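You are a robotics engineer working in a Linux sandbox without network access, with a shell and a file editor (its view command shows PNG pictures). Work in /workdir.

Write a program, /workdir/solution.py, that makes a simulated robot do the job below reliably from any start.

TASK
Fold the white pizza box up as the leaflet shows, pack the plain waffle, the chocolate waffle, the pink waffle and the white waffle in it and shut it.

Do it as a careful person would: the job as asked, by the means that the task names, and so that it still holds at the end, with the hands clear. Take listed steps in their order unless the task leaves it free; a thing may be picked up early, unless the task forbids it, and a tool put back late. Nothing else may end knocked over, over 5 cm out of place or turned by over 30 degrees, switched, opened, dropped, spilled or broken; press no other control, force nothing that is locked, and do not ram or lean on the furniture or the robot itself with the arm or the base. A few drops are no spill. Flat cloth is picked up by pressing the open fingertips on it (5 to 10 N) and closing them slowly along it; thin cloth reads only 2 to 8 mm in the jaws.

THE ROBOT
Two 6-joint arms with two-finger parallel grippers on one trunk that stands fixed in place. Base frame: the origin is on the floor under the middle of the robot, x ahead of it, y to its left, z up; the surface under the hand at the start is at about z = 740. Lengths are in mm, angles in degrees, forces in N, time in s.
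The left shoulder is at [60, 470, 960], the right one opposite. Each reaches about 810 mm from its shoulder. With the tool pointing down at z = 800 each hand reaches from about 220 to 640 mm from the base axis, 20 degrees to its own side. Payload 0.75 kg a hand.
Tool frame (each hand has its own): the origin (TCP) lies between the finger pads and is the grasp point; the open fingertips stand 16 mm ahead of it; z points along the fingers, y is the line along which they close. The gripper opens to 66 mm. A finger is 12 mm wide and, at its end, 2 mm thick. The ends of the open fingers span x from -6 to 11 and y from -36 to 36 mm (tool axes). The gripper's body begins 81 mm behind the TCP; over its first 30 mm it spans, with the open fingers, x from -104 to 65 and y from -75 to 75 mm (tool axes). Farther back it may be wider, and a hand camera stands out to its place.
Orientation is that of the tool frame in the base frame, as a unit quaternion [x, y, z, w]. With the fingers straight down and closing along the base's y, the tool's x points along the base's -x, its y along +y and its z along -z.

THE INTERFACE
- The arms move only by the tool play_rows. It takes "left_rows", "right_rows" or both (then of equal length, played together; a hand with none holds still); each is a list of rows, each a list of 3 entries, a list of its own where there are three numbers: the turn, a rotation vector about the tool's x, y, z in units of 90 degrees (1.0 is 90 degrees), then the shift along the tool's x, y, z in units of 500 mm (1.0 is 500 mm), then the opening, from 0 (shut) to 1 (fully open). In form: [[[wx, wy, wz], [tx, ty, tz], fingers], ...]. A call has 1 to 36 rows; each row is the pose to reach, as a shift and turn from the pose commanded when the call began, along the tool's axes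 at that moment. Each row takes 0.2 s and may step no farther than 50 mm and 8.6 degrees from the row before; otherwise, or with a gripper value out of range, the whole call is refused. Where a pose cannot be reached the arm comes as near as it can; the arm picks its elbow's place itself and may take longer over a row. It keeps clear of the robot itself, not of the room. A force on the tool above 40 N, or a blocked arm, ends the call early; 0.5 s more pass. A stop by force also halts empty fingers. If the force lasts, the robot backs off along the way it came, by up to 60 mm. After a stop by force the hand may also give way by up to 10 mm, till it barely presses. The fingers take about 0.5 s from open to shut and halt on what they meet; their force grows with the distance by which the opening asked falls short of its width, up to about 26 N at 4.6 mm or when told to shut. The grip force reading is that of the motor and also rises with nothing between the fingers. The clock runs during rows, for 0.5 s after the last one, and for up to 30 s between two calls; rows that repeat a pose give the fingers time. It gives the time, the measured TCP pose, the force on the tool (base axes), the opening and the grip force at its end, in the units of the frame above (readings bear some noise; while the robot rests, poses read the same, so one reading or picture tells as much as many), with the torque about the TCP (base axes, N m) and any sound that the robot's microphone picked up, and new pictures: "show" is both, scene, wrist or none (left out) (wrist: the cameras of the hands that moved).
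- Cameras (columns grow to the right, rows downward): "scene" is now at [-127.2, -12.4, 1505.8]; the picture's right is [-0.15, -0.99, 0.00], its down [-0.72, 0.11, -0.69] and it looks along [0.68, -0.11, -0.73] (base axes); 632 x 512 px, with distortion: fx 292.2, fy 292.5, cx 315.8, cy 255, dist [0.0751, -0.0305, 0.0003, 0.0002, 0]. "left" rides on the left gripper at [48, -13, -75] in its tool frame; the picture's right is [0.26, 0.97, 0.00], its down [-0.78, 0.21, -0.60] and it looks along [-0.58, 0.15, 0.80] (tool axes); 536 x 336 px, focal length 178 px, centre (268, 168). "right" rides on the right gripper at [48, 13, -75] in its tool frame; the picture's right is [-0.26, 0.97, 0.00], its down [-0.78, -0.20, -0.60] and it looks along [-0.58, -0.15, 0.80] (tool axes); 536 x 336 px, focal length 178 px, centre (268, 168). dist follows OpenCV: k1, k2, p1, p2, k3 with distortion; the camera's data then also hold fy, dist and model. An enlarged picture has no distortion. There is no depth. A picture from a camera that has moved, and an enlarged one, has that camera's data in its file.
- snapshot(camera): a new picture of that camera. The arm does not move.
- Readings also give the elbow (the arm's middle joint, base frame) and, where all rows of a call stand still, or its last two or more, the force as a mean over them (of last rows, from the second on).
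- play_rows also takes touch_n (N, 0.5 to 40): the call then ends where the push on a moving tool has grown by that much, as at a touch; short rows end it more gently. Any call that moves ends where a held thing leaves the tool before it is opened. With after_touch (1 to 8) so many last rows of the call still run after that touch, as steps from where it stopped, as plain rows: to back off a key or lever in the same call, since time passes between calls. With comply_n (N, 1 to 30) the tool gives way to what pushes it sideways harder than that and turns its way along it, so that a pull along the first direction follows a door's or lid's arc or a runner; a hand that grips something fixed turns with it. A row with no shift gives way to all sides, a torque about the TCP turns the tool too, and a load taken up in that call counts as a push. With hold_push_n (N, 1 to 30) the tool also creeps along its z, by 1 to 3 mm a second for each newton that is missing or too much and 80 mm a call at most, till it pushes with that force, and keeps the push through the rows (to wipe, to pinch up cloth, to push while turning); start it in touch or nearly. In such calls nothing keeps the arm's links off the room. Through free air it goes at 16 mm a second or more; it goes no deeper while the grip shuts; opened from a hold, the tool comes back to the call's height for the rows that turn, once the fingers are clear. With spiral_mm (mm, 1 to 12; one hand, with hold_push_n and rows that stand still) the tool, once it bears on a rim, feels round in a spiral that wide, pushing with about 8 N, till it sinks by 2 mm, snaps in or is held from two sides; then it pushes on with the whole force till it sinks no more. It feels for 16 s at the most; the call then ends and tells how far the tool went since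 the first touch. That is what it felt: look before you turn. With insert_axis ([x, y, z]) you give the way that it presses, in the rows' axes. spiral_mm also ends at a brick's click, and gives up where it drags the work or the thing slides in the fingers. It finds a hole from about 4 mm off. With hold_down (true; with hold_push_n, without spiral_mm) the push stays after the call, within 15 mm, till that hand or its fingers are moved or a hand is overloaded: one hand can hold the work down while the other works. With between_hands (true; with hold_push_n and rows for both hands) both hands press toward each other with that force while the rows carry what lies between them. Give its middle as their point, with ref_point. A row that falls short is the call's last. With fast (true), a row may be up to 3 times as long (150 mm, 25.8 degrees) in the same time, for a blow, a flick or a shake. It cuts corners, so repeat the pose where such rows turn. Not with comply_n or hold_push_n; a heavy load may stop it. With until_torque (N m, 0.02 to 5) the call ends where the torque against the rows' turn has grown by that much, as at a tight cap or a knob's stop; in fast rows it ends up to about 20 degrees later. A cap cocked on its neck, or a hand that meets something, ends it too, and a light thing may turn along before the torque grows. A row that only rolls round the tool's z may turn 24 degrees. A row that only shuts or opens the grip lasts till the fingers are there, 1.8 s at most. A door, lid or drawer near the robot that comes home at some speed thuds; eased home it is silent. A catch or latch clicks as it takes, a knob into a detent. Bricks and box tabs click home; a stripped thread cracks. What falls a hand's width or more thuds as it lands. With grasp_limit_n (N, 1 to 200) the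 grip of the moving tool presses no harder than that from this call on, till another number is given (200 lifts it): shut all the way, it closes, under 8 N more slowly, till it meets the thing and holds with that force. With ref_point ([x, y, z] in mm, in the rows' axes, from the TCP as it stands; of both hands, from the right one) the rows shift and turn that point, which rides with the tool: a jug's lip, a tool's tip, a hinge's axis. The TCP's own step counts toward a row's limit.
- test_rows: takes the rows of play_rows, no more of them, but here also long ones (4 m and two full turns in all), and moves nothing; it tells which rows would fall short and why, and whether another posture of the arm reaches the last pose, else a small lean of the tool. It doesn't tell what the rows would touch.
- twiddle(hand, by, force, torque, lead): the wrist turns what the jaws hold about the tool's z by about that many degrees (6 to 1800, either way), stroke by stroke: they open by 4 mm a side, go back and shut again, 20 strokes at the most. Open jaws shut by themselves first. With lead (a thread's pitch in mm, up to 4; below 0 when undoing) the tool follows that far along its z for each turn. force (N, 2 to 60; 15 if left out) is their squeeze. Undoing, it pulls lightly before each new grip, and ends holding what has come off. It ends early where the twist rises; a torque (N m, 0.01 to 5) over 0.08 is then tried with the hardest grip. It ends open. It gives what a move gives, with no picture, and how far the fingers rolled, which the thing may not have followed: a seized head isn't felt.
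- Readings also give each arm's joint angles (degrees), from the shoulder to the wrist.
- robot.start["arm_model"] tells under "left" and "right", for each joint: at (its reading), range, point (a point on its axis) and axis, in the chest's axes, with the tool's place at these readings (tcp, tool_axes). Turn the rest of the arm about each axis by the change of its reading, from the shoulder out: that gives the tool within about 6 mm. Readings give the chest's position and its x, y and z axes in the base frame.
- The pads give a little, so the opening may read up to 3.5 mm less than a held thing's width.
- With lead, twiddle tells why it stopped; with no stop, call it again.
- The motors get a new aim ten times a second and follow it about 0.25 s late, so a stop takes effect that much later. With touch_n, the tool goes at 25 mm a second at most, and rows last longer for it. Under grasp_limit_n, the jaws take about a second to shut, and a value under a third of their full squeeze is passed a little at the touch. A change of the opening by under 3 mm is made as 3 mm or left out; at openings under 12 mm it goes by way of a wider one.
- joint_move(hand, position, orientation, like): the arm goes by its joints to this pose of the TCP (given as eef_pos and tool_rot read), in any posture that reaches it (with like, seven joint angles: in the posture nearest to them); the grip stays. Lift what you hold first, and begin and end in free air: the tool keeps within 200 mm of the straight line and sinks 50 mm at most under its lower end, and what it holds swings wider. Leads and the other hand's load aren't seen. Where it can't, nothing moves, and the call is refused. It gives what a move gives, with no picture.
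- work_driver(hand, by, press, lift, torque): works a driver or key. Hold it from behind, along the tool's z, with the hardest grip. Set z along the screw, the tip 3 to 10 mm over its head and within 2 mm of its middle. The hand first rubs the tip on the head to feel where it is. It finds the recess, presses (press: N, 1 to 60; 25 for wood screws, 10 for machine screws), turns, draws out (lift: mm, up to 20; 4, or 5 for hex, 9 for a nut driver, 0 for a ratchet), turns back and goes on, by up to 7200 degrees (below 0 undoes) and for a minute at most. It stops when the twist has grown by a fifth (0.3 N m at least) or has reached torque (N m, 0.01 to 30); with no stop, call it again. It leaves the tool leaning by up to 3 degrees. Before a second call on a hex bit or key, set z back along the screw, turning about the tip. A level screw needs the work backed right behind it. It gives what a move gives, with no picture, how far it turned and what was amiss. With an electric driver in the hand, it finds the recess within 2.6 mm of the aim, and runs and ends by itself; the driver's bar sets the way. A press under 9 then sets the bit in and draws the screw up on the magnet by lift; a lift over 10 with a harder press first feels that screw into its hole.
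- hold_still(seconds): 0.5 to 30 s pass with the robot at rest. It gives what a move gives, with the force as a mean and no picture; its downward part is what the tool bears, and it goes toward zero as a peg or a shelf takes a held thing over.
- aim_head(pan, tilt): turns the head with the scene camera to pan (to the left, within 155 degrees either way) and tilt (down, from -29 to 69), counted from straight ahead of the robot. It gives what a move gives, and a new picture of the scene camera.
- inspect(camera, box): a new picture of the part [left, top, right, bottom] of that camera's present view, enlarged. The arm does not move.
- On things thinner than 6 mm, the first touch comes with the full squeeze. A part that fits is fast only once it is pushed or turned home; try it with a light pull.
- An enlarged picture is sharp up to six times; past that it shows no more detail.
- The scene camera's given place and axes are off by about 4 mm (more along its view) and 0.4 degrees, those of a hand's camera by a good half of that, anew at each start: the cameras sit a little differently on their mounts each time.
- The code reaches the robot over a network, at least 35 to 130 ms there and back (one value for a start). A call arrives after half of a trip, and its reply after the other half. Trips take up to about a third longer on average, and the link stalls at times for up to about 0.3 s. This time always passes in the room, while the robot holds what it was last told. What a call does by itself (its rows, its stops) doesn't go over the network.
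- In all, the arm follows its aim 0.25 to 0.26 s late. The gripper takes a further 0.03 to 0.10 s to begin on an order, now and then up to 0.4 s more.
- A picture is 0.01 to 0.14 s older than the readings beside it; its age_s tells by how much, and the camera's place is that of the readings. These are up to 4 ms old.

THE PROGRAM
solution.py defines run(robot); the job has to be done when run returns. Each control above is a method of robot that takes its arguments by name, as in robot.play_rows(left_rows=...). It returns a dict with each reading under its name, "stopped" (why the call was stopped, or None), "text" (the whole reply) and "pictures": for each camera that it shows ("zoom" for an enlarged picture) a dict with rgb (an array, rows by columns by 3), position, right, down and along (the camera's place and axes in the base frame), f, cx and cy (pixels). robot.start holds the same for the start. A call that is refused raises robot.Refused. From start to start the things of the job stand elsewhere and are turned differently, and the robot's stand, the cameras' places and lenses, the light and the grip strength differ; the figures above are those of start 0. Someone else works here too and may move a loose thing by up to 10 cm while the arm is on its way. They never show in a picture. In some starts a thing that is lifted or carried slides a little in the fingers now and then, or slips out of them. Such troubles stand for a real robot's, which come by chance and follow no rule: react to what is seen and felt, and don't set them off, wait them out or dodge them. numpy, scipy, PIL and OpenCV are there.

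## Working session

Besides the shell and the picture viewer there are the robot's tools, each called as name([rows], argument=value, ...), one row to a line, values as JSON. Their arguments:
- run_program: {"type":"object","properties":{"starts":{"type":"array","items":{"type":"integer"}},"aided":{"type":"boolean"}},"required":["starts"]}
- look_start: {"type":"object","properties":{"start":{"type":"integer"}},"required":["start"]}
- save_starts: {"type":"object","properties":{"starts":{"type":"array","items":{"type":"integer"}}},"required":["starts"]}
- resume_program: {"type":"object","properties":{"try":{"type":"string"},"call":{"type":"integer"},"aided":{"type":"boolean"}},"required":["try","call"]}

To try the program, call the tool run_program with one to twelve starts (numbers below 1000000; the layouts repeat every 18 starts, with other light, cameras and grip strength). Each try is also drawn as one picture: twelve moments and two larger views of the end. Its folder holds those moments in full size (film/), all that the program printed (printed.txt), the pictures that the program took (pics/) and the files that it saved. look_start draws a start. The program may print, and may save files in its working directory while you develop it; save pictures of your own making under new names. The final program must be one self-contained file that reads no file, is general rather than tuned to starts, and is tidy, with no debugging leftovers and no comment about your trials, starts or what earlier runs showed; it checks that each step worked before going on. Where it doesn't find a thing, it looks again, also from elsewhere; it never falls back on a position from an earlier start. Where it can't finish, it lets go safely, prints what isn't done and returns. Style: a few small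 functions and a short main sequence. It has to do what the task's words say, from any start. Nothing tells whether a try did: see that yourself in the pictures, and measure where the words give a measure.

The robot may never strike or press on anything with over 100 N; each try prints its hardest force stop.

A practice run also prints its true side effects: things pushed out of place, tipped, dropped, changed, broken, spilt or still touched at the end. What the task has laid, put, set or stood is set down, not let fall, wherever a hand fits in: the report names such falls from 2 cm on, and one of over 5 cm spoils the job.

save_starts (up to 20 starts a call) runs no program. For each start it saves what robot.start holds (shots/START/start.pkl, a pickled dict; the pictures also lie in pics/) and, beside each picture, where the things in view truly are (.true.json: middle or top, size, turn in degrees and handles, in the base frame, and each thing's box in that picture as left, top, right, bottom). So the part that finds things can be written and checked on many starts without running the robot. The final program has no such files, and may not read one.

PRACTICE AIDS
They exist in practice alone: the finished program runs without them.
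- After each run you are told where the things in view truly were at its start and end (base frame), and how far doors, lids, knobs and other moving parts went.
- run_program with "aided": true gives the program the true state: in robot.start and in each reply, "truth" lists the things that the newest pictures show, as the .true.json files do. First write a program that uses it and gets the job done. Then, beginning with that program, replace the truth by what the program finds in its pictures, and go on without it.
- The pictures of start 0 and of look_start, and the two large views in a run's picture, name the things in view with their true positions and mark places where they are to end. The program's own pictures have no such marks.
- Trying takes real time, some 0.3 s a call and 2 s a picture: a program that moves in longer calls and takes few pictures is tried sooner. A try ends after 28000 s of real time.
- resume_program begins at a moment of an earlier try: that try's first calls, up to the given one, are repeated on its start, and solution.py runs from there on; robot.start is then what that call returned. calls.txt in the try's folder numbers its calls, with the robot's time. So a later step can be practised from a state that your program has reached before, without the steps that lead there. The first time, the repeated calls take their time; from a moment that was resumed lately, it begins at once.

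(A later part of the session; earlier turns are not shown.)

```bash
cd /workdir && cat src/01_*.py src/02_*.py src/03_*.py src/04_*.py
```

```text
"""Folds the pizza box as its leaflet shows, packs the four waffles and shuts the lid.

Lengths are in mm, angles in degrees, forces in N. The box frame has its origin on the table under the
middle of the box's floor, x across the box and y from the front wall toward the lid.
"""
import copy
from collections import namedtuple
from contextlib import suppress
from itertools import product

import cv2
import numpy as np
from scipy.ndimage import gaussian_filter, map_coordinates
from scipy.optimize import least_squares
from scipy.spatial.transform import Rotation

TABLE = 740.0
CARD = 3.0
PLATFORM = np.array([180.0, 833.0])    # the front and the top of the robot's own body
X, Y, UP = np.eye(3)


class Trouble(Exception):
    """A step that could not be finished."""


class Slip(Trouble):
    """What lay between the fingers has left them."""


# ---------------------------------------------------------------- geometry

def vec(*values):
    return np.array(values, float)


def unit(v):
    return np.asarray(v, float) / np.linalg.norm(v, axis=-1, keepdims=True)


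def capped(v, most):
    return v * min(1, most / (np.linalg.norm(v) + 1e-9))


def spin(degrees):
    return Rotation.from_rotvec(degrees, degrees=True).as_matrix()


def spin_of(R):
    return Rotation.from_matrix(R).as_rotvec(degrees=True)


def turn(axis, degrees):
    (x, y, z), c, s = axis, np.cos(np.radians(degrees)), np.sin(np.radians(degrees))
    return c * np.eye(3) + s * np.array([[0, -z, y], [z, 0, -x], [-y, x, 0]]) + (1 - c) * np.outer(axis, axis)


def wrap(degrees):
    return (degrees + 180) % 360 - 180


def polar(degrees):
    return np.cos(np.radians(degrees)), np.sin(np.radians(degrees))


def bearing(v):
    return np.degrees(np.arctan2(v[1], v[0]))


def attitude(along, closing):
    """The tool orientation whose fingers point `along` and close as nearly as may be along `closing`."""
    z = unit(along)
    y = unit(closing - np.dot(closing, z) * z)
    return np.column_stack([np.cross(y, z), y, z])


def leaning(toward, lean, roll=0):
    """Fingers leaning from straight down toward a bearing, closing across it but for the roll."""
    return turn(UP, toward) @ turn(Y, 180 - lean) @ turn(UP, roll)


def course_of(table):
    """A table whose first column counts steps, filled in step by step."""
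    table = np.array(table, float)
    return np.column_stack([np.interp(np.arange(table[-1, 0] + 1), table[:, 0], part) for part in table.T[1:]])
# ---------------------------------------------------------------- cameras

class View:
    """A picture with its camera."""

    def __init__(self, picture):
        self.rgb = picture["rgb"]
        self.place = vec(*picture["position"])
        self.axes = np.column_stack([picture[k] for k in ("right", "down", "along")])
        self.focal = vec(picture["f"], picture.get("fy", picture["f"]))
        self.centre = vec(picture["cx"], picture["cy"])
        self.bend = (0, 0) if picture.get("dist") is None else picture["dist"][:2]
        self.size = vec(*self.rgb.shape[1::-1])
        self.light = gaussian_filter(np.log(self.rgb[..., 2] + 15.0), 0.7)
        self.paleness = self.light - 0.6 * gaussian_filter(np.log(self.rgb[..., 0] + 15.0), 0.7)

    def seen_from(self, place, axes):
        other = copy.copy(self)
        other.place, other.axes = place, axes
        return other

    def nudged(self, by):
        return self.seen_from(self.place + by[:3], spin(by[3:]) @ self.axes)

    def pixel(self, points):
        d = (points - self.place) @ self.axes
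        xy = d[..., :2] / np.maximum(d[..., 2:], 1)
        r2 = (xy ** 2).sum(-1, keepdims=True)
        return xy * (1 + self.bend[0] * r2 + self.bend[1] * r2 ** 2) * self.focal + self.centre

    def shows(self, pixels, margin=3):
        return ((pixels > margin) & (pixels < self.size - 1 - margin)).all(-1)

    def from_above(self, xs, ys, z):
        """The picture laid out on the level plane at height z, rows along xs and columns along ys."""
        grid = np.stack(np.broadcast_arrays(xs[:, None], ys[None], z), -1)
        return cv2.remap(self.rgb, self.pixel(grid).astype(np.float32), None, cv2.INTER_LINEAR)

    def normals(self, points, along, outward):
        """Where points of edges lie in the picture, and the way across each edge there."""
        at = self.pixel(points)
        tangent = unit(self.pixel(points + 0.5 * along) - at + 1e-9)
        across = tangent[:, ::-1] * [1, -1]
        side = np.sign(((self.pixel(points + 0.5 * outward) - at) * across).sum(1, keepdims=True))
        return at, across * side

    def edges(self, at, across, reach, image=None):
        """The nearby places where the picture falls from light to dark, and which of them were found."""
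        steps = np.linspace(-reach, reach, 33)
        line = at[:, None] + across[:, None] * steps[:, None]
        image = self.light if image is None else image
        drop = sample(image, line - 0.8 * across[:, None]) - sample(image, line + 0.8 * across[:, None])
        lit = np.exp(sample(self.light, line - 2 * across[:, None]))
        best = (drop * lit ** 1.5).argmax(1)
        each = np.arange(len(at))
        return line[each, best], (drop[each, best] > 0.04) & (best > 0) & (best < 32) & self.shows(at)


def sample(image, pixels):
    return map_coordinates(image, [pixels[..., 1], pixels[..., 0]], order=1, mode="nearest")


def misses(view, points, found, across):
    return ((view.pixel(points) - found) * across).sum(1)


# ---------------------------------------------------------------- the flat blank

HALF_OUTLINE = [(42, -183.5), (44, -186.7), (74, -186.7), (76, -183.5), (101.5, -183.5), (104, -135.5), (104, -129),
                (108, -129), (110, -135.4), (145, -135.4), (155, -115.4), (155, -75.7), (157, -75.7), (157, 75.7),
                (155, 75.7), (155, 113), (145, 133), (110, 133), (102.4, 136), (110, 137), (120, 143), (132, 158),
                (144.5, 182), (144.5, 254), (102.4, 270), (102.4, 277.2), (97.5, 277.2), (86, 317.8)]
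OUTLINE = np.array(HALF_OUTLINE + [(-x, y) for x, y in HALF_OUTLINE[::-1]])
SLOTS = [np.array([(a, -74.7), (a, -70), (b, -70), (b, -74.7)]) for a, b in ((41, 77), (-77, -41))]


def rim(polygon, step=5.0):
    """Points along a polygon's longer edges, with the directions along the edge and out of the polygon."""
    points, along = [], []
    for a, b in zip(polygon, np.roll(polygon, -1, 0)):
        length = np.linalg.norm(b - a)
        for t in np.arange(2.5, length - 2.4, step) if length > 4.5 else ():
            points.append((*(a + (b - a) * t / length), CARD))
            along.append((*(b - a) / length, 0))
    return np.array(points), np.array(along), np.cross(along, UP)


BLANK_RIM = [np.concatenate(part) for part in zip(rim(OUTLINE), *(rim(slot, 3) for slot in SLOTS))]


def placed(pose, points):
    """Box-frame points in the base frame, for a pose (x, y, yaw) of the box."""
    return np.asarray(points, float) @ turn(UP, pose[2]).T + vec(pose[0], pose[1], TABLE)


def rim_at(pose):
    R = turn(UP, pose[2]).T
    return placed(pose, BLANK_RIM[0]), BLANK_RIM[1] @ R, BLANK_RIM[2] @ R


def rough_blank(view):
    """The pose at which the blank's outline best matches a pale patch on the table."""
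    cell = 3.0
    xs, ys = np.arange(-130, 1000, cell), np.arange(-560, 720, cell)
    blue = view.from_above(xs, ys, TABLE + CARD)[..., 2].astype(np.float32)
    middle = blue[(xs > 260) & (xs < 580)][:, (ys > -200) & (ys < 380)]
    card = np.percentile(middle, 85)
    paleness = np.clip((blue / card - 0.72) / 0.2, 0, 1).astype(np.float32)
    best = (-1, None)
    for yaw in range(0, 360, 3):
        shape = np.zeros((240, 240), np.uint8)
        corners = OUTLINE @ turn(UP, yaw)[:2, :2].T / cell + 120
        cv2.fillPoly(shape, [np.round(corners[:, ::-1] * 16).astype(np.int32)], 1, shift=4)
        inside = (shape - cv2.erode(shape, np.ones((9, 9)))).astype(np.float32)
        outside = (cv2.dilate(shape, np.ones((9, 9))) - shape).astype(np.float32)
        score = cv2.matchTemplate(paleness, inside / inside.sum() - outside / outside.sum(), cv2.TM_CCORR)
        row, column = np.unravel_index(score.argmax(), score.shape)
        if score.max() > best[0]:
            best = (score.max(), vec(xs[row + 120], ys[column + 120], yaw))
    return best[1]


def fit_rim(view, pose, reaches):
    """The pose that lays the blank's outline on the picture's edges."""
    for reach in reaches:
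        at, across = view.normals(*rim_at(pose))
        found, ok = view.edges(at, across, reach)
        if ok.any():
            pose = least_squares(lambda p: misses(view, placed(p, BLANK_RIM[0][ok]), found[ok], across[ok]), pose,
                                 loss="cauchy", f_scale=max(0.5, reach / 5)).x
    return pose


# ---------------------------------------------------------------- the arms

FLANGE = np.array([[0, 0, 1.0], [0, 1, 0], [-1, 0, 0]])
STIFFNESS = vec(2.0, 5.5, 4.0, 0.7, 2.7, 0.5) * 1000 * np.radians(1)    # of the joints, N mm per square degree
OPEN = 66.0
FREE = np.zeros(3)


def fingertip(finger=0, width=0.0):
    """The middle of a finger's end in the tool frame; finger is -1 or 1, or 0 for both when shut."""
    return vec(2.5, finger * width / 2, 14.8)


def droop(R):
    """How far the lowest corner of a finger's end lies under that end's middle."""
    return 5 * abs(R[2, 0]) + 1.2 * abs(R[2, 1])


def strides(a, b):
    """How many rows it takes from one pose to another."""
    return int(max(np.linalg.norm(b[0] - a[0]) / 45, np.linalg.norm(spin_of(a[1].T @ b[1])) / 8)) + 1


def between(a, b, t):
    return a[0] + t * (b[0] - a[0]), a[1] @ spin(t * spin_of(a[1].T @ b[1])), b[2]


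class Arm:
    """One arm. Its motors' joint angles give the true pose once `error` is known."""

    def __init__(self, name, start):
        self.name = name
        self.side = 1 if name == "right" else -1
        self.shoulder = vec(60, -470 * self.side, 960)
        self.error = np.zeros(18)    # joint offsets; shift and tilt of the shoulder; shift and turn of the camera
        self.read(start)
        self.told = self.motor_pose(self.q)
        self.aim = (*self.pose(), self.width, FREE)
        camera, (p, R) = View(start["pictures"][name]), self.told
        self.mount = R.T @ (camera.place - p), R.T @ camera.axes

    def read(self, reply):
        get = lambda key: reply[f"{self.name}_{key}"]
        angles = np.delete(get("joint angles"), 2)
        q = self.motor_joints(vec(*get("eef_pos")), Rotation.from_quat(get("tool_rot")).as_matrix(), angles)
        self.q = angles if q is None else q
        self.force, self.width = vec(*get("ft_force")), min(max(get("gripper_width"), 0), OPEN)

    def motor_pose(self, q):
        upper = turn(UP, self.side * q[0]) @ turn(Y, q[1])
        fore = upper @ turn(Y, q[2] - 90)
        R = fore @ turn(X, self.side * q[3]) @ turn(Y, q[4]) @ turn(X, self.side * q[5]) @ FLANGE
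        return self.shoulder + upper @ vec(60, 0, 300) + 300 * fore[:, 0] + 200 * R[:, 2], R

    def motor_joints(self, p, R, like):
        wrist = p - 200 * R[:, 2] - self.shoulder
        span, upper, fore = np.linalg.norm(wrist), np.hypot(60, 300), 300
        if span > upper + fore - 1:
            return None
        rise = bearing((np.hypot(*wrist[:2]), wrist[2]))
        corner = lambda a, b: np.degrees(np.arccos((a * a + span * span - b * b) / (2 * a * span)))
        lift, pitch = bearing((60, 300)) - rise - corner(upper, fore), corner(fore, upper) - rise
        M = (turn(UP, bearing(wrist)) @ turn(Y, pitch)).T @ R @ FLANGE.T
        bend = np.degrees(np.arccos(np.clip(M[0, 0], -1, 1)))
        twist, roll = self.side * bearing((-M[2, 0], M[1, 0])), self.side * bearing((M[0, 2], M[0, 1]))
        arm = self.side * bearing(wrist), lift, pitch + 90 - lift
        both = vec(*arm, twist, bend, roll), vec(*arm, wrap(twist + 180), -bend, wrap(roll + 180))
        return min(both, key=lambda q: np.abs(q - like)[3:5].sum())

    def pose(self, q=None, error=None):
        """The true pose of the tool at these motor angles."""
        e = self.error if error is None else error
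        p, R = self.motor_pose((self.q if q is None else q) + e[:6])
        tilt = spin(e[9:12])
        return self.shoulder + e[6:9] + tilt @ (p - self.shoulder), tilt @ R

    def joints(self, p, R, like=vec(0, 0, 90, 0, 60, 0)):
        """The motor angles for a true pose, or None where the arm cannot take it."""
        back = spin(self.error[9:12]).T
        q = self.motor_joints(self.shoulder + back @ (p - self.shoulder - self.error[6:9]), back @ R, like)
        if q is None or q[1] > 68 or q[2] < 20 or q[4] > 122 or np.abs(q[[3, 5]]).max() > 168:
            return None
        return q - self.error[:6]

    def camera(self, view, q=None, error=None):
        """A picture of the hand's camera, seen from where that camera truly is."""
        e = self.error if error is None else error
        p, R = self.pose(q, e)
        return view.seen_from(p + R @ (self.mount[0] + e[12:15]), R @ self.mount[1] @ spin(e[15:]))

    def yielding(self, q):
        """How far each joint sags under the arm's weight, and the play that its friction leaves."""
        fore = turn(Y, q[1] + q[2] - 90)
        hand = 1.025 * (fore @ turn(X, q[3]) @ turn(Y, q[4]))[0, 0]
        elbow = 4.25 * fore[0, 0] + hand
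        shoulder = elbow + 7.0 * np.sin(np.radians(q[1] + 11.3))
        return (vec(0, 0.125 * shoulder + 0.042, 0.251 * elbow - 0.572, 0, 0.11 * hand, 0),
                vec(0.122, 0.261 + 0.066 * shoulder, 0.729 - 0.082 * elbow, 0.17, 0.19, 0.156))

    def levers(self, q):
        """How far the fingertips go for a degree of each joint."""
        tips = np.array([p + R @ fingertip() for p, R in map(self.motor_pose, q + np.eye(7, 6) * 0.1)])
        return (tips[:6] - tips[6]) / 0.1

    def bracing(self, q, push):
        """How far beyond these angles the joints have to be asked for the fingertips to give this push."""
        return self.levers(q) @ push / STIFFNESS if push.any() else 0

    def above(self, p, R, height, inward):
        """A place that high over p and at least that far toward the shoulder, where the hand can be turned so."""
        for back in range(inward, 200, 10):
            place = p + height * UP + back * unit((self.shoulder - p) * (0.6, 1, 0))
            q = self.joints(place, R)
            if q is not None and q[2] > 30:
                return place
        raise Trouble(f"the {self.name} arm cannot reach over {p.round()}")

    def tip(self):
        p, R = self.pose()
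        return p + R @ fingertip()

    def lag(self):
        return self.aim[0] + self.aim[1] @ fingertip() - self.tip()

    def lacking(self):
        """The further push that would make up for the fingertips' lag."""
        levers = self.levers(self.q)
        return np.linalg.solve(levers.T @ (levers / STIFFNESS[:, None]), self.lag())

    def orders(self, steps):
        """The poses to ask of the motors for these true poses: each beyond the joints' sag and play."""
        q = self.q
        sag, play = self.yielding(q)
        asked = self.motor_joints(*self.told, q)
        lead = np.clip((asked + sag - q) / play, -1, 1) if asked is not None else 0
        orders = []
        for p, R, width, push in steps:
            before, q = q, self.joints(p, R, q)
            if q is None:
                raise Trouble(f"the {self.name} arm cannot reach {p.round()}")
            sag, play = self.yielding(q)
            q = q + self.bracing(q, push)
            lead = np.clip(lead + (q - before) / 0.12, -1, 1)
            orders.append((*self.motor_pose(q - sag + lead * play), width))
        return orders

    def rows(self, orders):
        p0, R0 = self.told
        return [[(spin_of(R0.T @ R) / 90).tolist(), (R0.T @ (p - p0) / 500).tolist(), width / OPEN] for p, R, width in orders]

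    def steps(self, *waypoints, pace=25):
        """Waypoints (place, orientation, opening, push; None keeps it) cut into steps of `pace` mm at the most."""
        steps, last = [], self.aim
        for waypoint in waypoints:
            goal = [old if new is None else new for old, new in zip(last, (*waypoint, None, None, None, None))]
            swing = spin_of(last[1].T @ goal[1])
            count = int(max(np.linalg.norm(goal[0] - last[0]) / pace, np.linalg.norm(swing) / min(5, pace),
                            np.linalg.norm(goal[3] - last[3]) / 8) + 0.999)
            width = last[2] if last[2] > 0 else min(self.width, goal[2])
            for t in np.arange(1, max(count, 1) + 1) / max(count, 1):
                steps.append((last[0] + t * (goal[0] - last[0]), last[1] @ spin(t * swing),
                              float(width + t * (goal[2] - width)), last[3] + t * (goal[3] - last[3])))
            last = goal
        return steps


class Rig:
    """The robot with its two arms and its head."""

    def __init__(self, robot):
        self.robot = robot
        self.arms = self.left, self.right = Arm("left", robot.start), Arm("right", robot.start)
        self.scene = View(robot.start["pictures"]["scene"])
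        self.head_error = np.zeros((2, 3))    # shift and turn of the scene camera, in its own axes
        self.white = np.ones(3)    # the colour of the card in this light
        self.clicks = 0

    def other(self, arm):
        return self.left if arm is self.right else self.right

    def call(self, control, **arguments):
        try:
            reply = getattr(self.robot, control)(**arguments)
        except self.robot.Refused as refusal:
            raise Trouble(str(refusal)) from None
        for arm in self.arms if "left_eef_pos" in reply else ():
            arm.read(reply)
        self.clicks += reply.get("heard", "").count("click")
        return reply

    def check(self, reply):
        """After a stop the motors hold the arms where they are."""
        if reply["stopped"] or "out of reach" in reply["text"]:
            for arm in self.arms:
                arm.told, arm.aim = arm.motor_pose(arm.q - arm.yielding(arm.q)[0]), (*arm.pose(), arm.aim[2], FREE)
            reason = reply["stopped"] or "a pose is out of reach"
            raise (Slip if "left the tool" in reason else Trouble)(reason)

    def jump(self, arm, p, R):
        """Goes through free air by the joints."""
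        q = arm.joints(p, R)
        if q is None:
            raise Trouble(f"the {arm.name} arm cannot reach {p.round()}")
        told = arm.motor_pose(q - arm.yielding(q)[0])
        reply = self.call("joint_move", hand=arm.name, position=told[0].tolist(),
                          orientation=Rotation.from_matrix(told[1]).as_quat().tolist(), like=np.insert(q, 2, 0).tolist())
        arm.told, arm.aim = told, (p, R, arm.aim[2], FREE)
        self.check(reply)

    def play(self, paths, **options):
        """Plays the steps of one arm or both."""
        length = max(map(len, paths.values()))
        paths = {arm: (path + path[-1:] * length)[:length] for arm, path in paths.items()}
        orders = {arm: [(*arm.told, 0)] + arm.orders(path) for arm, path in paths.items()}
        cuts = [max(strides(*each[k:k + 2]) for each in orders.values()) for k in range(length)]
        ticks = [(k, (n + 1) / count) for k, count in enumerate(cuts) for n in range(count)]
        for first in range(0, len(ticks), 36):
            part = ticks[first:first + 36]
            asked = {arm: [between(*each[k:k + 2], t) for k, t in part] for arm, each in orders.items()}
            reply = self.call("play_rows", **{arm.name + "_rows": arm.rows(each) for arm, each in asked.items()}, **options)
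            for arm, path in paths.items():
                arm.told, arm.aim = asked[arm][-1][:2], path[part[-1][0]]
            self.check(reply)

    def move(self, arm, *waypoints, pace=25, **options):
        self.play({arm: arm.steps(*waypoints, pace=pace)}, **options)

    def grip(self, arm, width, force=200):
        """Moves the fingers alone."""
        reply = self.call("play_rows", **{arm.name + "_rows": [[[0, 0, 0], [0, 0, 0], width / OPEN]] * 2}, grasp_limit_n=force)
        arm.aim = (*arm.aim[:2], width, arm.aim[3])
        self.check(reply)

    def glance(self, arm):
        return arm.camera(View(self.call("snapshot", camera=arm.name)["pictures"][arm.name]))

    def face(self, pan, tilt):
        self.scene = View(self.call("aim_head", pan=pan, tilt=tilt)["pictures"]["scene"])

    def zoom(self, points, margin=8):
        """An enlarged scene picture that holds these points."""
        pixels = self.scene.pixel(np.asarray(points))
        box = np.r_[np.maximum(pixels.min(0) - margin, 0), np.minimum(pixels.max(0) + margin, self.scene.size)]
        view = View(self.call("inspect", camera="scene", box=[int(v) for v in box])["pictures"]["zoom"])
        return view.nudged((self.head_error @ self.scene.axes.T).ravel())
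```

```bash
cd /workdir && cat src/05_*.py src/06_*.py src/07_*.py
```

```text
# ---------------------------------------------------------------- the box as hinged panels

def mirrored(half):
    return half + [(-x, y) for x, y in half[::-1]]


# name: the panel it hangs on, a point of the crease, the way out from the crease, and the corners on the flat blank
PANELS = {
    "floor": (None, None, None, mirrored([(106.5, -79), (106.5, 79)])),
    "front": ("floor", (0, -79), (0, -1), mirrored([(108, -129), (108, -79)])),
    "ledge": ("front", (0, -129), (0, -1), mirrored([(104, -135.5), (104, -129)])),
    "liner": ("ledge", (0, -135.5), (0, -1), mirrored([(101.5, -183.5), (104, -135.5)])),
    "back": ("floor", (0, 79), (0, 1), mirrored([(107, 79), (107, 129.3)])),
    "lid": ("back", (0, 129.3), (0, 1), mirrored([(102.4, 129.3), (102.4, 277.2)])),
    "flap": ("lid", (0, 277.2), (0, 1), mirrored([(97.5, 277.2), (86, 317.8)])),
}
for hand, s in (("right ", 1), ("left ", -1)):
    for name, parent, crease, outward, corners in (
            ("side", "floor", (106.5, 0), (1, 0), [(106.5, -75.7), (157, -75.7), (157, 75.7), (106.5, 75.7)]),
            ("front ear", hand + "side", (125, -75.7), (0, -1),
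             [(110, -75.7), (110, -135.4), (145, -135.4), (155, -115.4), (155, -75.7)]),
            ("back ear", hand + "side", (125, 75.7), (0, 1), [(110, 75.7), (155, 75.7), (155, 113), (145, 133), (110, 133)]),
            ("wing", "lid", (102.4, 218), (1, 0),
             [(102.4, 136), (110, 137), (120, 143), (132, 158), (144.5, 182), (144.5, 254), (102.4, 270)])):
        PANELS[hand + name] = (parent, (s * crease[0], crease[1]), (s * outward[0], outward[1]),
                               [(s * x, y) for x, y in corners[::s]])


class Box:
    """Where the box stands (x, y, yaw) and how far each panel is folded."""

    def __init__(self, pose, **folds):
        self.pose = vec(*pose)
        self.folds = dict.fromkeys(PANELS, 0.0) | folds

    def frame(self, name="floor"):
        """The turn and shift that take a panel from the flat blank to where it is."""
        parent, crease, outward, _ = PANELS[name]
        if parent is None:
            return turn(UP, self.pose[2]), vec(*self.pose[:2], TABLE)
        (R, t), pivot = self.frame(parent), vec(*crease, CARD / 2)
        fold = turn((outward[1], -outward[0], 0), self.folds[name])
        return R @ fold, t + R @ (pivot - fold @ pivot)

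    def point(self, points, name="floor"):
        R, t = self.frame(name)
        return np.asarray(points, float) @ R.T + t

    def way(self, direction, name="floor"):
        return self.frame(name)[0] @ direction

    def crease(self, name, along=0):
        """A point of a panel's crease, the way out along the unfolded panel, and the way that it folds."""
        parent, at, outward, _ = PANELS[name]
        out, up = self.way(vec(*outward, 0), parent), self.way(UP, parent)
        return self.point((*at, CARD / 2), parent) + along * np.cross(out, up), out, up

    def rims(self):
        return np.concatenate([self.point(RIMS[name][0][::3], name) for name in PANELS])

    def changed(self, names, by):
        """The box shifted and turned by the first three numbers, the named panels folded on by the others."""
        return Box(self.pose + by[:3], **self.folds | {name: self.folds[name] + d for name, d in zip(names, by[3:])})

    def pale(self, eye, rays):
        """Which rays from the eye end on a face of the card, not on a cut edge, in a slot or beside the box."""
        nearest, pale = np.full(len(rays), np.inf), np.zeros(len(rays), bool)
        for name, (normals, bounds, covered) in SOLIDS.items():
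            R, t = self.frame(name)
            start, ways = R.T @ (eye - t), rays @ R
            rate = ways @ normals.T + 1e-12
            meet = (bounds - normals @ start) / rate
            entry = np.where(rate < 0, meet, -np.inf)
            depth = entry.max(1)
            hit = (depth < np.where(rate > 0, meet, np.inf).min(1)) & (depth < nearest) & (depth > 0)
            x, y, _ = (start + depth[:, None] * ways).T
            slot = (name == "floor") & (np.abs(np.abs(x) - 59) < 18) & (np.abs(y + 72.35) < 2.35)
            nearest[hit], pale[hit] = depth[hit], (covered[entry.argmax(1)] & ~slot)[hit]
        return pale


def solid(name):
    """The planes that bound a panel, and which of them are covered with paper."""
    corners = np.array(PANELS[name][3], float)
    sides = np.roll(corners, -1, 0) - corners
    outward = unit(sides[:, ::-1] * (1, -1))
    joined = [any(cv2.pointPolygonTest(np.float32(other[3]), tuple(point), False) > 0 for other in PANELS.values())
              for point in corners + sides / 2 + outward]
    return (np.vstack([np.column_stack([outward, np.zeros(len(corners))]), UP, -UP]),
            np.r_[(outward * corners).sum(1), CARD, 0], np.array(joined + [True, True]))


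def both_rims(name):
    """Points on the rims of both faces of a panel, and the directions along the rims."""
    parts = [rim(np.array(PANELS[name][3], float))] + [rim(slot, 3) for slot in SLOTS if name == "floor"]
    points, along, _ = map(np.concatenate, zip(*parts))
    return np.vstack([points, points - CARD * UP]), np.vstack([along, along])


SOLIDS = {name: solid(name) for name in PANELS}
RIMS = {name: both_rims(name) for name in PANELS}


def outline(view, box, names=PANELS):
    """The rim points where pale card should end in the picture: panel by panel, and their pixels and ways out."""
    owner = np.concatenate([[name] * len(RIMS[name][0]) for name in names])
    flat = np.concatenate([RIMS[name][0] for name in names])
    points = np.concatenate([box.point(RIMS[name][0], name) for name in names])
    along = np.concatenate([RIMS[name][1] @ box.frame(name)[0].T for name in names])
    rays = points - view.place
    aside = np.cross(along, unit(rays))
    before, beyond = (box.pale(view.place, rays + step * unit(aside)) for step in (-0.4, 0.4))
    at, across = view.normals(points, along, np.where(before[:, None], aside, -aside))
    past_robot = view.place[0] + rays[:, 0] / rays[:, 2] * (PLATFORM[1] - view.place[2]) > PLATFORM[0] + 8
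    keep = (before != beyond) & view.shows(at) & (np.linalg.norm(aside, axis=1) > 0.3) & past_robot
    return owner[keep], flat[keep], at[keep], across[keep]


def contrast(view, at, across, span=1.5):
    fall = sample(view.paleness, at - span * across) - sample(view.paleness, at + span * across)
    return np.clip(fall / 0.2, 0, 1)


def placed_on(box, owner, flat):
    points = np.empty_like(flat)
    for name in set(owner):
        points[owner == name] = box.point(flat[owner == name], name)
    return points


def riders(name):
    """A panel and all that hang on it."""
    return [name] + [far for near, panel in PANELS.items() if panel[0] == name for far in riders(near)]


def scan_folds(view, box, guesses, inertia=0):
    """The guess at some folds, the first of them nearest the floor, under which their edges are best seen."""
    def support(guess):
        _, _, at, across = outline(view, Box(box.pose, **box.folds | guess), riders(next(iter(guess))))
        return (contrast(view, at, across) - 0.3).sum() - inertia * sum(abs(guess[name] - box.folds[name]) for name in guess)
    return max(guesses, key=support)


def scan_pose(view, box, shift, yaw):
    """The pose within these bounds at which the box's edges are best seen."""
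    owner, flat, at, across = outline(view, box)
    points = (placed_on(box, owner, flat) - (*box.pose[:2], 0))[::3]
    shifts = np.array([(x, y, 0) for x, y in product(np.arange(-shift, shift + 1, 4.0), repeat=2)])

    def support(by):
        moved = points @ turn(UP, by).T + (*box.pose[:2], 0) + shifts[:, None]
        scores = contrast(view, view.pixel(moved), across[::3] @ turn(UP, by)[:2, :2], 3.5).sum(1)
        return scores.max(), (*shifts[scores.argmax(), :2], by)
    return box.pose + max(map(support, np.arange(-yaw, yaw + 0.1, 1.5)))[1]


def fit_box(view, box, names, reaches):
    """The box that best lies on the picture's edges if these panels may move, and the share of its edges seen there."""
    guess = box
    for reach in reaches:
        owner, flat, at, across = outline(view, box)
        found, ok = view.edges(at, across, reach, view.paleness)
        if ok.sum() < 20:
            return box, 0
        so_far = np.array([box.folds[name] - guess.folds[name] for name in names])

        def residuals(by):
            points = placed_on(box.changed(names, by), owner[ok], flat[ok])
            return np.r_[misses(view, points, found[ok], across[ok]), (by[3:] + so_far) / 6]
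        fit = least_squares(residuals, np.zeros(3 + len(names)), loss="soft_l1" if reach > 3 else "cauchy", f_scale=0.6,
                            max_nfev=8)
        box = box.changed(names, fit.x)
    return box, (np.abs(fit.fun[:ok.sum()]) < 1.2).sum() / len(at)


def sighting(rig, box, guesses, shift, yaw):
    """The box as a new picture shows it, within these bounds of its last pose, and the share of its edges that agree."""
    view = rig.zoom(box.rims(), 12 + shift / 2)
    seen, _ = fit_box(view, Box(scan_pose(view, box, shift, yaw), **box.folds), (), (5, 3))
    if guesses:
        seen.folds |= scan_folds(view, seen, guesses)
    bent = [name for name, (parent, *_) in PANELS.items() if abs(seen.folds[name]) > 3 or seen.folds.get(parent, 0) > 30]
    for name in bent:
        span = 30 if "ear" in name and seen.folds[name] < 30 else 15
        seen.folds |= scan_folds(view, seen, [{name: seen.folds[name] + by} for by in range(-span, span + 1, 3)], 0.15)
    return fit_box(view, seen, bent, (2.5, 2))


def look(rig, box, guesses=()):
    """Brings the box up to date from a picture; the guesses are for panels that have just been moved."""
    park(rig)
    seen, share = sighting(rig, box, guesses, 16, 6)
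    for viewpoint in VIEWPOINTS:
        if share < 0.6:
            rig.face(*viewpoint)
            seen, share = sighting(rig, sighting(rig, box, guesses, 140, 36)[0], guesses, 8, 3)
    if share < 0.6:
        raise Trouble("the box cannot be made out")
    box.pose, box.folds = seen.pose, seen.folds


# ---------------------------------------------------------------- measuring the robot against the blank

VIEWPOINTS = [(0.0, 55.0), (-18.0, 48.0), (18.0, 62.0)]
SIGHTS = [(-110, 120, 10, 0, 0), (110, 110, 25, 20, 45), (0, 150, 15, -30, -50),
          (-60, 100, 30, 35, -80), (70, 100, 25, -35, 80), (20, 130, 5, 0, 20)]
LIKELY_ERROR = np.r_[[3.0] * 6, [8.0] * 3, [0.4] * 3, [2.5] * 3, [0.3] * 3]


def park(rig):
    for arm in rig.arms:
        place = vec(290, -400 * arm.side, 1010)
        if np.linalg.norm(arm.aim[0] - place) > 1:
            rig.jump(arm, place, leaning(15 * arm.side, 10))


def fingers_in(view):
    """Where the dark fingers hide the picture of a hand's camera."""
    dark = (cv2.GaussianBlur(view.rgb, (0, 0), 1).max(2) < 0.42 * np.percentile(view.rgb, 90)).astype(np.uint8)
    dark[:100] = 0
    return cv2.dilate(cv2.morphologyEx(dark, cv2.MORPH_OPEN, np.ones((7, 7))), np.ones((13, 13)))


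def sighted_rim(view, pose, span):
    """The blank's edges as found by a camera that may be turned by `span` from its given axes."""
    edge, hidden = rim_at(pose), fingers_in(view)
    at, across = view.normals(*edge)
    near = view.shows(at, -20)
    rays = (edge[0][near] - view.place) @ view.axes
    grid = np.stack(np.meshgrid(*[np.arange(-span, span + 0.1)] * 3), -1).reshape(-1, 3)
    turned = rays @ spin(grid)
    at = turned[..., :2] / np.maximum(turned[..., 2:], 1) * view.focal + view.centre
    light = gaussian_filter(view.light, 1.3)
    drop = np.clip(sample(light, at - 2.5 * across[near]) - sample(light, at + 2.5 * across[near]), -0.3, 0.3)
    nudge = np.r_[0, 0, 0, view.axes @ grid[(drop * view.shows(at) * (sample(hidden, at) == 0)).sum(1).argmax()]]
    for reach in (7, 4, 2.5, 2):
        at, across = view.nudged(nudge).normals(*edge)
        found, ok = view.edges(at, across, reach)
        ok &= sample(hidden, at) == 0
        seen = edge[0][ok], found[ok], across[ok]
        fit = least_squares(lambda n: np.r_[misses(view.nudged(n), *seen), n * ([0.03] * 3 + [0.1] * 3)], nudge,
                            loss="cauchy", f_scale=max(0.4, reach / 5))
        nudge = fit.x
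    return seen, (np.abs(fit.fun) < 0.8).sum()


def fit_arm(arm, sights):
    """Sets the arm's error to what best explains its pictures; gives the share of edge points that agree."""
    def residuals(error):
        return np.concatenate([misses(arm.camera(view, q, error), *seen) for view, q, seen in sights]
                              + [0.5 * error / LIKELY_ERROR])
    for scale in (3, 0.5):
        fit = least_squares(residuals, arm.error, loss="cauchy", f_scale=scale, x_scale=LIKELY_ERROR)
        arm.error = fit.x
    return np.mean(np.abs(fit.fun) < 0.8)


def calibrate(rig, arm, pose):
    """Shows the blank to the hand's camera from several sides; tells whether one error of the arm explains it all."""
    middle, sights, agreement = placed(pose, (0, 66, 0)), [], 0
    for aside, height, lean, swing, roll in SIGHTS:
        p = vec(middle[0] - 70, middle[1] + aside - 40 * arm.side, TABLE + height)
        R = leaning(bearing(p - arm.shoulder) + swing, lean, roll)
        while arm.joints(p, R) is None or arm.joints(p, R)[2] < 50:
            p[:2] += 20 * unit(arm.shoulder - p)[:2]
        rig.jump(arm, p, R)
        rig.call("hold_still", seconds=0.5)
        view = rig.glance(arm)
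        seen, count = sighted_rim(view, pose, 7 if len(sights) < 2 else 3)
        if count > 60:
            sights.append((view, arm.q, seen))
            agreement = fit_arm(arm, sights)
    return len(sights) >= 4 and agreement > 0.7


def fit_head(view, pose):
    """The blank's pose and the camera's nudge that best explain a picture, and the share of the outline that agrees."""
    best = np.r_[pose, np.zeros(6)]
    for reach in (5, 3, 2):
        at, across = view.nudged(best[3:]).normals(*rim_at(best[:3]))
        found, ok = view.edges(at, across, reach)
        fit = least_squares(lambda v: np.r_[misses(view.nudged(v[3:]), placed(v[:3], BLANK_RIM[0][ok]), found[ok], across[ok]),
                                            v[3:] * ([0.25] * 3 + [3] * 3)], best, loss="cauchy", f_scale=reach / 5)
        best = fit.x
    return best[:3], best[3:], (np.abs(fit.fun[:-6]) < 1.2).sum() / len(at)


def survey(rig):
    """Finds the flat blank, and corrects the scene camera by the blank's known size."""
    for viewpoint in VIEWPOINTS:
        rig.face(*viewpoint)
        pose = fit_rim(rig.scene, rough_blank(rig.scene), (3, 2))
        view = rig.zoom(rim_at(pose)[0])
        pose, nudge, share = fit_head(view, fit_rim(view, pose, (8, 4, 2)))
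        if share > 0.6:
            rig.head_error = nudge.reshape(2, 3) @ rig.scene.axes
            return Box(pose)
    raise Trouble("the flat box cannot be found")


def set_up(rig):
    """Finds the box and measures both arms against it, again if it was moved meanwhile."""
    park(rig)
    box = survey(rig)
    rig.white = np.median(rig.scene.from_above(*(c + np.arange(-40.0, 40) for c in box.pose[:2]), TABLE + CARD), (0, 1))
    look(rig, box)
    for arm in rig.arms:
        for _ in range(3):
            before, arm.error = box.pose, np.zeros(18)
            explained = calibrate(rig, arm, before)
            look(rig, box)
            if explained and np.abs(box.pose - before).max() < 1.5:
                break
        else:
            raise Trouble(f"the {arm.name} arm cannot be measured")
    return box


# ---------------------------------------------------------------- choosing how a hand comes at its work

HAND = np.array([(0, 0, -55, 28), (0, 52, -97, 24), (0, -52, -97, 24), (0, 0, -105, 38), (-72, 0, -100, 34),
                 (46, 0, -92, 22), (-30, 0, -140, 40), (0, 0, -150, 40), (0, 0, -200, 42)], float)
SLANTS = [vec(x, y, 1) for x, y in product(np.tan(np.radians(np.arange(-44, 45, 11))), repeat=2) if np.hypot(x, y) < 1.1]


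def bulk(arm, p, R, q):
    """The hand and the forearm as balls (x, y, z, radius)."""
    upper = turn(UP, arm.side * q[0]) @ turn(Y, q[1])
    elbow, wrist = arm.shoulder + upper @ vec(60, 0, 300), p - 200 * R[:, 2]
    forearm = [(*(wrist + t * (elbow - wrist)), 40) for t in (0.2, 0.4, 0.6)]
    return np.vstack([np.column_stack([p + HAND[:, :3] @ R.T, HAND[:, 3]]), forearm])


def bulk_along(arm, poses):
    return np.vstack([bulk(arm, p, R, arm.joints(p, R)) for p, R, *_ in poses])


def gap(balls, others):
    return (np.linalg.norm(balls[:, None, :3] - others[:, :3], axis=2) - balls[:, 3:] - others[:, 3]).min()


def awkwardness(arm, poses, card=None, other=None, room=18):
    """How hard the poses are on the arm, and how near they bring it to the robot, the table, the card and the other arm."""
    joints = [arm.joints(p, R) for p, R, *_ in poses]
    if any(q is None for q in joints):
        return np.inf
    low, high = np.min(joints, 0), np.abs(joints).max(0)
    balls = np.vstack([bulk(arm, p, R, q) for (p, R, *_), q in zip(poses, joints)])
    beyond, height = np.maximum(balls[:, [0, 2]] - PLATFORM, 0), balls[:, 2] - balls[:, 3] - TABLE
    wanting = [3 * (22 - low[4]), 62 - low[2], high[5] - 130, high[3] - 90, high[4] - 105,
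               6 * (room - (np.linalg.norm(beyond, axis=1) - balls[:, 3]).min()), 4 * (15 - height.min())]
    if card is not None:
        offsets = (balls[:, None, :3] - card) ** 2
        astray = offsets[..., :2].sum(2).min(1) > 60 ** 2    # beside the box other things may lie
        wanting += [3 * (8 - (np.sqrt(offsets.sum(2).min(1)) - balls[:, 3]).min()), 3 * (40 - height[astray].min(initial=40))]
    if other is not None:
        wanting.append(2 * (35 - gap(balls, other)))
    return np.maximum(wanting, 0).sum()


def cheapest(options):
    """Of options (cost, ...), the one that costs least."""
    return min(options, key=lambda option: option[0])


def feasible(option):
    if option[0] > 200:
        raise Trouble("there is no way for the hand to get there")
    return option[1:]


def easiest(choices, cost):
    return feasible(cheapest((cost(*choice), *choice) for choice in choices))


def tip_at(point, R):
    """The pose with the shut fingertips at a point, or as low as they come over the card there."""
    return vec(*point[:2], max(point[2], TABLE + CARD + droop(R))) - R @ fingertip(), R


def approach(arm, box, points, behind=None, other=None, room=18):
    """The cost and the poses of the shut hand along points, leaning by the vectors `behind` (degrees) if it can."""
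    card, each = box.rims(), np.arange(len(points))
    keys = np.unique(np.linspace(0, each[-1], 4).round().astype(int))

    def cost(k, slant, closing):
        upright = 0.25 * np.degrees(np.arccos(unit(slant)[2]))
        back = 0 if behind is None else sum(max(0, np.linalg.norm(b) - np.degrees(np.arctan(slant @ unit(b))))
                                           for b in behind[k] if b.any())
        return upright + back + awkwardness(arm, [tip_at(points[k], attitude(-slant, closing))], card, other, room)

    def course(closing):
        chosen = np.array([min(SLANTS, key=lambda slant: cost(k, slant, closing)) for k in keys])
        slants = np.column_stack([np.interp(each, keys, part) for part in chosen.T])
        return (max(cost(k, slants[k], closing) for k in each),
                [tip_at(point, attitude(-slant, closing)) for point, slant in zip(points, slants)])
    return cheapest(course(box.way(d)) for d in (X, -X, Y, -Y))


def pin(arm, box, spots, other):
    """The cost and the pose of pressing shut fingertips on one of these spots of the box, out of the other arm's way."""
    options = [approach(arm, box, [box.point(spot)], other=other, room=40) for spot in spots]
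    return cheapest((cost + 3 * k, poses[0]) for k, (cost, poses) in enumerate(options))
```

```bash
cd /workdir && cat src/08_*.py src/09_*.py
```

```text
# ---------------------------------------------------------------- basic moves

def come_down(rig, arm, p, R, width, height=65):
    """Brings the hand from its own side over a pose and lowers it there, the last millimetres slowly."""
    rig.jump(arm, arm.above(p, R, height + 55, 60), R)
    rig.move(arm, (arm.above(p, R, height, 0), R, width), (), (p + 8 * UP,), pace=14)
    rig.move(arm, (p + UP,), (p,), pace=3)


def rise(rig, arm, height=65):
    p, R, *_ = arm.aim
    rig.move(arm, (None, None, None, FREE), (p + 5 * UP,), (arm.above(p, R, height, 0),),
             (arm.above(p, R, height + 40, 50),), pace=20)


def press(rig, arm, force):
    """Pushes down with about this force; the joints' friction adds a few newtons to the reading."""
    push = max(0.5 * force, -arm.aim[3][2])
    for _ in range(3):
        rig.move(arm, (None, None, None, -push * UP), (), pace=2)
        missing = force + 4 - arm.force[2]
        if abs(missing) < 3:
            break
        push = np.clip(push + 0.8 * missing, 0.2 * force, 1.4 * force)


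def carry(rig, paths, most=6):
    """Leads the hands through steps against a springy load, pushing harder where they lag; backs out of a jam."""
    extra = dict.fromkeys(paths, FREE)
    for first in range(1, max(map(len, paths.values())) + 3, 3):
        part = {arm: [path[min(k, len(path) - 1)] for k in range(first, first + 3)] for arm, path in paths.items()}
        part = {arm: [(p, R, width, push + extra[arm]) for p, R, width, push in part[arm]] for arm in paths}
        try:
            rig.play({arm: arm.steps(*part[arm], pace=12) for arm in paths})
            if max(np.hypot(*arm.force[:2]) for arm in paths) > 21:
                raise Trouble("the card has jammed")
        except Slip:
            rig.play({arm: arm.steps(part[arm][-1] if arm in paths else arm.aim, pace=12) for arm in rig.arms})
        except Trouble:
            rig.play({arm: arm.steps(*[(*step[:3], FREE) for step in path[:first][::-1]], pace=12) for arm, path in paths.items()})
            raise
        for arm in paths:
            extra[arm] = capped(extra[arm] + 0.6 * arm.lacking(), most)


def let_go(rig):
    """Takes the hands off the work, back along their fingers, and parks them."""
    for arm in sorted(rig.arms, key=lambda arm: -arm.width):
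        p, R = arm.pose()
        if p[2] < TABLE + 200:
            with suppress(Trouble):
                rig.move(arm, (p, R, None, FREE))
                rig.grip(arm, min(arm.width + 14, OPEN) if arm.width > 1 else 0)
            with suppress(Trouble):
                rig.move(arm, (p - 30 * R[:, 2], R), pace=10)
            with suppress(Trouble):
                rise(rig, arm)
    with suppress(Trouble):
        park(rig)


def achieve(rig, box, goal, done, act, guesses=(), tries=4):
    """Acts and looks until the goal is seen to be met; `act` is told how often it has been tried."""
    for tried in range(tries):
        if done():
            return
        try:
            act(tried)
        except Trouble:
            let_go(rig)
        look(rig, box, guesses)
    if not done():
        raise Trouble(f"could not {goal}")


def tow(rig, box, goal):
    """Takes a standing wall between the fingers and draws the box over the table by it."""
    change = vec(*(goal - box.pose)[:2], wrap(goal[2] - box.pose[2]))
    count = int(max(np.abs(change * (1, 1, 2.5)).max() / 10, 1)) + 1
    stages = [Box(box.pose + change * t, **box.folds) for t in np.linspace(0, 1, count)]
    walls = [name for name in ("left side", "right side", "front") if box.folds[name] > 66]

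    def poses(name, along, aside, finger, stages):
        for stage in stages:
            crease, out, up = stage.crease(name, along)
            yield crease + 36 * up - 3 * (name == "front") * out, turn(out, aside) @ attitude(-up, finger * out)

    def cost(arm, name, along, aside, finger):
        return (awkwardness(arm, list(poses(name, along, aside, finger, stages[::5] + stages[-1:])))
                + 0.3 * abs(aside) + 0.2 * abs(along) + 3 * min(box.folds[name] - 85, 0))
    arm, *stance = easiest(product(rig.arms, walls, (0, 30, -30), range(-40, 41, 10), (-1, 1)), cost)
    path = list(poses(*stance, stages))
    come_down(rig, arm, path[0][0] + 6 * box.crease(stance[0])[1], path[0][1], 56)
    rig.move(arm, (*path[0], 0), (), (), (), grasp_limit_n=200)
    if not 0.8 < arm.width < 12:
        raise Trouble("the wall is not between the fingers")
    try:
        rig.move(arm, *path, (), pace=10)
    finally:
        p, R = arm.pose()
        box.pose = stages[np.argmin([np.linalg.norm(p - at) + np.linalg.norm(spin_of(R.T @ S)) for at, S in path])].pose
    rig.grip(arm, 44)
    rise(rig, arm)


def bring(rig, box, goal):
    there = lambda: np.abs(goal - box.pose)[:2].max() < 11 and abs(wrap(goal[2] - box.pose[2])) < 4
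    achieve(rig, box, "move the box", there, lambda _: tow(rig, box, goal))


# ---------------------------------------------------------------- folding a panel

# A panel's length; where along its crease it may be pinched, and where pushed; the angles that it is carried through
# and the fingertip's distance from the crease at each; how stiff it is; how long it is held; the least it must keep.
Fold = namedtuple("Fold", "length grips places angles radii strength dwell enough")
FOLDS = {
    "side": Fold(50.5, (0, 30, -30, 55, -55), (45, -45), (5, 9, 48, 90, 150), (53, 45.5, 44.5, 43, 38), 1, 10, 77),
    "ear": Fold(None, (), (0,), (-38, 90, 155), (49, 45, 44), 0.4, 0.5, 75),
    "liner": Fold(48, (0,), (), (), (), None, None, None),
    "wing": Fold(42, (0, 15, -15), (0, 20, -20), (5, 9, 48, 90, 170), (44.5, 37, 36, 35, 32), 1, 2, 86),
    "flap": Fold(41, (0, 15, -15), (0, 20, -20), (5, 9, 48, 90, 122), (43.5, 36, 35, 34, 31), 1, 2, 56),
}
FLOOR_SPOTS = [(0, 30, 0), (0, -30, 0), (0, 62, 0), (0, -62, 0), (40, 50, 0), (-40, 50, 0), (40, -50, 0), (-40, -50, 0)]
LID_SPOTS = [(0, 200, 0), (0, 170, 0), (30, 200, 0), (-30, 200, 0)]
LEVELS = (-1.8, -1.2, -2.4)    # tilts of the pinching hand, so that its outer finger is just clear of the table


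def fold_of(name):
    return FOLDS[name.split()[-1]]


def pinching(box, name, along, lean, finger, tilt, inset, width, clear=0):
    """The pose of a hand whose inner fingertip stands just inside a panel's crease."""
    crease, out, _ = box.crease(name, along)
    R = turn(np.cross(out, UP), tilt) @ turn(out, lean) @ attitude(-UP, finger * out)
    return crease - inset * out + (CARD / 2 + clear + droop(R)) * UP - R @ fingertip(-finger, width), R


def plan_pinch(rig, box, name):
    fold, card = fold_of(name), box.rims()

    def cost(arm, along, lean, finger):
        poses = [pinching(box, name, along, lean, finger, tilt, 5, min(fold.length + 16, OPEN)) for tilt in (-3, 15, 30, 38, 46)]
        return abs(lean) + 3 * fold.grips.index(along) + awkwardness(arm, poses, card)
    return cheapest((cost(*choice), *choice) for choice in product(rig.arms, fold.grips, range(-30, 31, 5), (-1, 1)))


def pinch_up(rig, box, name, level):
    """One fingertip pins the card just inside a flat panel's crease, the other meets the panel's edge and takes it up."""
    arm, *stance = feasible(plan_pinch(rig, box, name))
    length = fold_of(name).length
    wide = min(length + 17, OPEN)
    inset = wide - length - 5.5
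    hand = lambda tilt, width, clear=0: pinching(box, name, *stance, tilt, inset, width, clear)
    come_down(rig, arm, *hand(level, wide), wide)
    press(rig, arm, 24)
    rig.move(arm, hand(level, length + inset - 3))
    rig.grip(arm, 0, 13)
    if arm.width < length - 2:
        raise Trouble("the finger has missed the edge")
    with suppress(Slip):
        rig.move(arm, *[(*hand(tilt, arm.width - tilt / 10), 0, arm.aim[3] * np.interp(tilt, (25, 46), (1, 0.6)))
                        for tilt in np.linspace(level, 46, 11)[1:]], pace=45)
    p, R = arm.pose()
    rig.move(arm, (p, R, arm.width + 1, FREE), (p + 4 * UP,), (p + 10 * UP, R, wide), hand(0, wide, 14), pace=12, grasp_limit_n=200)
    rise(rig, arm)


def lift(rig, box, name):
    """Breaks a flat panel's crease, so that a finger gets under it."""
    achieve(rig, box, f"get the {name} off the table", lambda: box.folds[name] > 12,
            lambda tried: pinch_up(rig, box, name, LEVELS[tried % 3]), [{name: angle} for angle in range(0, 40, 4)], 9)


def plan_sweep(rig, box, name):
    """The cost of sweeping a panel round, the arm for it with its steps, and the other hand's pose."""
    fold, on_lid = fold_of(name), PANELS[name][0] == "lid"
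    box = Box(box.pose, **box.folds | {"back": 0, "lid": 0})
    first = max(fold.angles[0], box.folds[name] - 38)
    course = np.linspace(first, fold.angles[-1], int((fold.angles[-1] - first) / 8) + 2)
    reach = np.interp(course, fold.angles, fold.radii)
    climb = np.interp(course, (-5, 60), (-7, 8)) * ("ear" in name)    # rubbing upward keeps an ear's corner off the floor

    def option(arm, along):
        crease, out, up = box.crease(name, along)
        spokes = [c * out + s * up for c, s in zip(*polar(course))]
        fronts = [c * up - s * out for c, s in zip(*polar(course))]
        points = [crease + r * spoke - 3.5 * front + z * UP for r, spoke, front, z in zip(reach, spokes, fronts, climb)]
        level = lambda v: unit(v * (1, 1, 0) + 1e-3 * out)
        behind = [[10 * level(-front), level(spoke) * np.interp(angle, (30, 90), (25, 0)) * ("ear" in name)]
                  for angle, spoke, front in zip(course, spokes, fronts)]
        cost, poses = approach(arm, box, points, behind)
        if cost > 200:
            return (cost,)
        more, pinning = pin(rig.other(arm), box, LID_SPOTS if on_lid else FLOOR_SPOTS, bulk_along(arm, poses))
        pushes = [front * fold.strength * (1.3 * max(angle, 0) + 29) / r for front, angle, r in zip(fronts, course, reach)]
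        return cost + more + 3 * fold.places.index(along), arm, [(*pose, 0, push) for pose, push in zip(poses, pushes)], pinning
    return cheapest(option(*choice) for choice in product(rig.arms, fold.places))


def sweep(rig, box, name):
    """One hand pins the box, the other comes from behind a panel and carries it well past its place."""
    arm, path, pinning = feasible(plan_sweep(rig, box, name))
    other, height = rig.other(arm), 65 + 1.5 * max(box.folds["back"], 0)
    come_down(rig, other, *pinning, 0, height)
    press(rig, other, 20)
    come_down(rig, arm, *path[0][:2], 0)
    carry(rig, {arm: path})
    rig.call("hold_still", seconds=fold_of(name).dwell)
    rig.move(arm, *[(p, R, 0, FREE) for p, R, *_ in path[-2:len(path) // 3:-2]], pace=12)
    rise(rig, arm)
    rise(rig, other, height)


def fold_in(rig, box, name):
    achieve(rig, box, f"fold the {name}", lambda: box.folds[name] > fold_of(name).enough,
            lambda _: sweep(rig, box, name), [{name: angle} for angle in range(-20 * ("ear" in name), 120, 4)])


# ---------------------------------------------------------------- the front wall

# steps; front, ledge, liner; the fingertip's place on the liner; lean of the hand; opening; outer finger's gap; push
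ROLL = course_of([(0, -9, 2, 20, 52, 40, 0, 0, 0), (2, -7, 2, 20, 42, 40, 0, 0, 0), (6, 10, 5, 26, 40, 40, 0, 0, 0.7),
                  (12, 40, 10, 38, 38, 35, 0, 0, 1.5), (17, 65, 13, 46, 37, 30, 0, 30, 2.5),
                  (22, 80, 17, 58, 36, 25, 66, 20, 3.5), (27, 86, 22, 75, 36, 18, 66, 8, 4.5), (33, 88, 40, 90, 37, 8, 66, 1, 7),
                  (39, 89, 70, 90, 38, 0, 66, 0, 4), (42, 90, 84, 90, 39, 0, 66, 0, 0)])
LOCKED = {"front": 90, "ledge": 80, "liner": 100}
LOOSE = [{"front": front, "ledge": share * front / 2, "liner": 20 + share * front}
         for front in range(0, 81, 8) for share in (0, 0.5, 1)]


def roll_over(rig, box):
    """One finger carries the liner up and over, the other comes down outside the front wall; gives the arm, pinching."""
    def steps(aside, finger):
        for front, ledge, liner, reach, lean, widest, gap, push in ROLL:
            stage = Box(box.pose, front=front, ledge=ledge, liner=liner)
            tip, inward = stage.point((0, -135.5 - reach, -1), "liner"), box.way(Y)
            R = turn(inward, aside) @ turn(box.way(X), lean) @ attitude(-UP, finger * inward)
            width = np.clip(((tip - box.point((0, -80.5, 0))) @ inward + gap) / polar(lean)[0], 0, widest)
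            tip[2] = max(tip[2], TABLE + CARD + droop(R))
            yield tip - R @ fingertip(finger, width), R, width, push * stage.way(UP, "liner")
    arm, *stance = easiest(product(rig.arms, range(-30, 31, 10), (-1, 1)),
                           lambda arm, *c: abs(c[0]) + awkwardness(arm, list(steps(*c))[::3]))
    path, other = list(steps(*stance)), rig.other(arm)
    pinning, = feasible(pin(other, box, [(0, 20, 0), (0, 40, 0), (0, 60, 0)], bulk_along(arm, path[:-6])))
    come_down(rig, other, *pinning, 0)
    press(rig, other, 20)
    come_down(rig, arm, *path[0][:2], 0)
    carry(rig, {arm: path}, 8)
    rig.move(arm, (None, None, None, FREE))
    rig.grip(arm, 0)
    if not 5 < arm.width < 12:
        raise Trouble("the front wall has not rolled over")
    rise(rig, other)
    return arm


def click_tabs(rig, box, arm):
    """The other hand presses on the pinched wall, and the pinch is eased until the tabs find their slots."""
    other, rolled, before = rig.other(arm), Box(box.pose, **box.folds | LOCKED), rig.clicks
    (p, R), = feasible(pin(other, rolled, [(85, -75, 56.5), (-85, -75, 56.5)], bulk_along(arm, [arm.aim])))
    rig.jump(other, other.above(*other.aim[:2], 30, 80), other.aim[1])
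    come_down(rig, other, p, R, 0, 50)
    for force in (8, 16, 24):
        rig.move(other, (p - force / 10 * UP, None, None, -force * UP), (), pace=2)
    for width in (11, 0, 11, 0, 12, 0, 11, 0, 13, 0, 11):
        if rig.clicks < before + 2:
            rig.grip(arm, width)
    rig.move(other, (p, None, None, FREE), pace=2)
    rise(rig, other)
    rig.grip(arm, 30)
    rise(rig, arm)


def lock_front(rig, box):
    lift(rig, box, "liner")
    achieve(rig, box, "lock the front wall", lambda: rig.clicks > 0 and box.folds["front"] > 80,
            lambda _: click_tabs(rig, box, roll_over(rig, box)), [LOCKED] + LOOSE)
```

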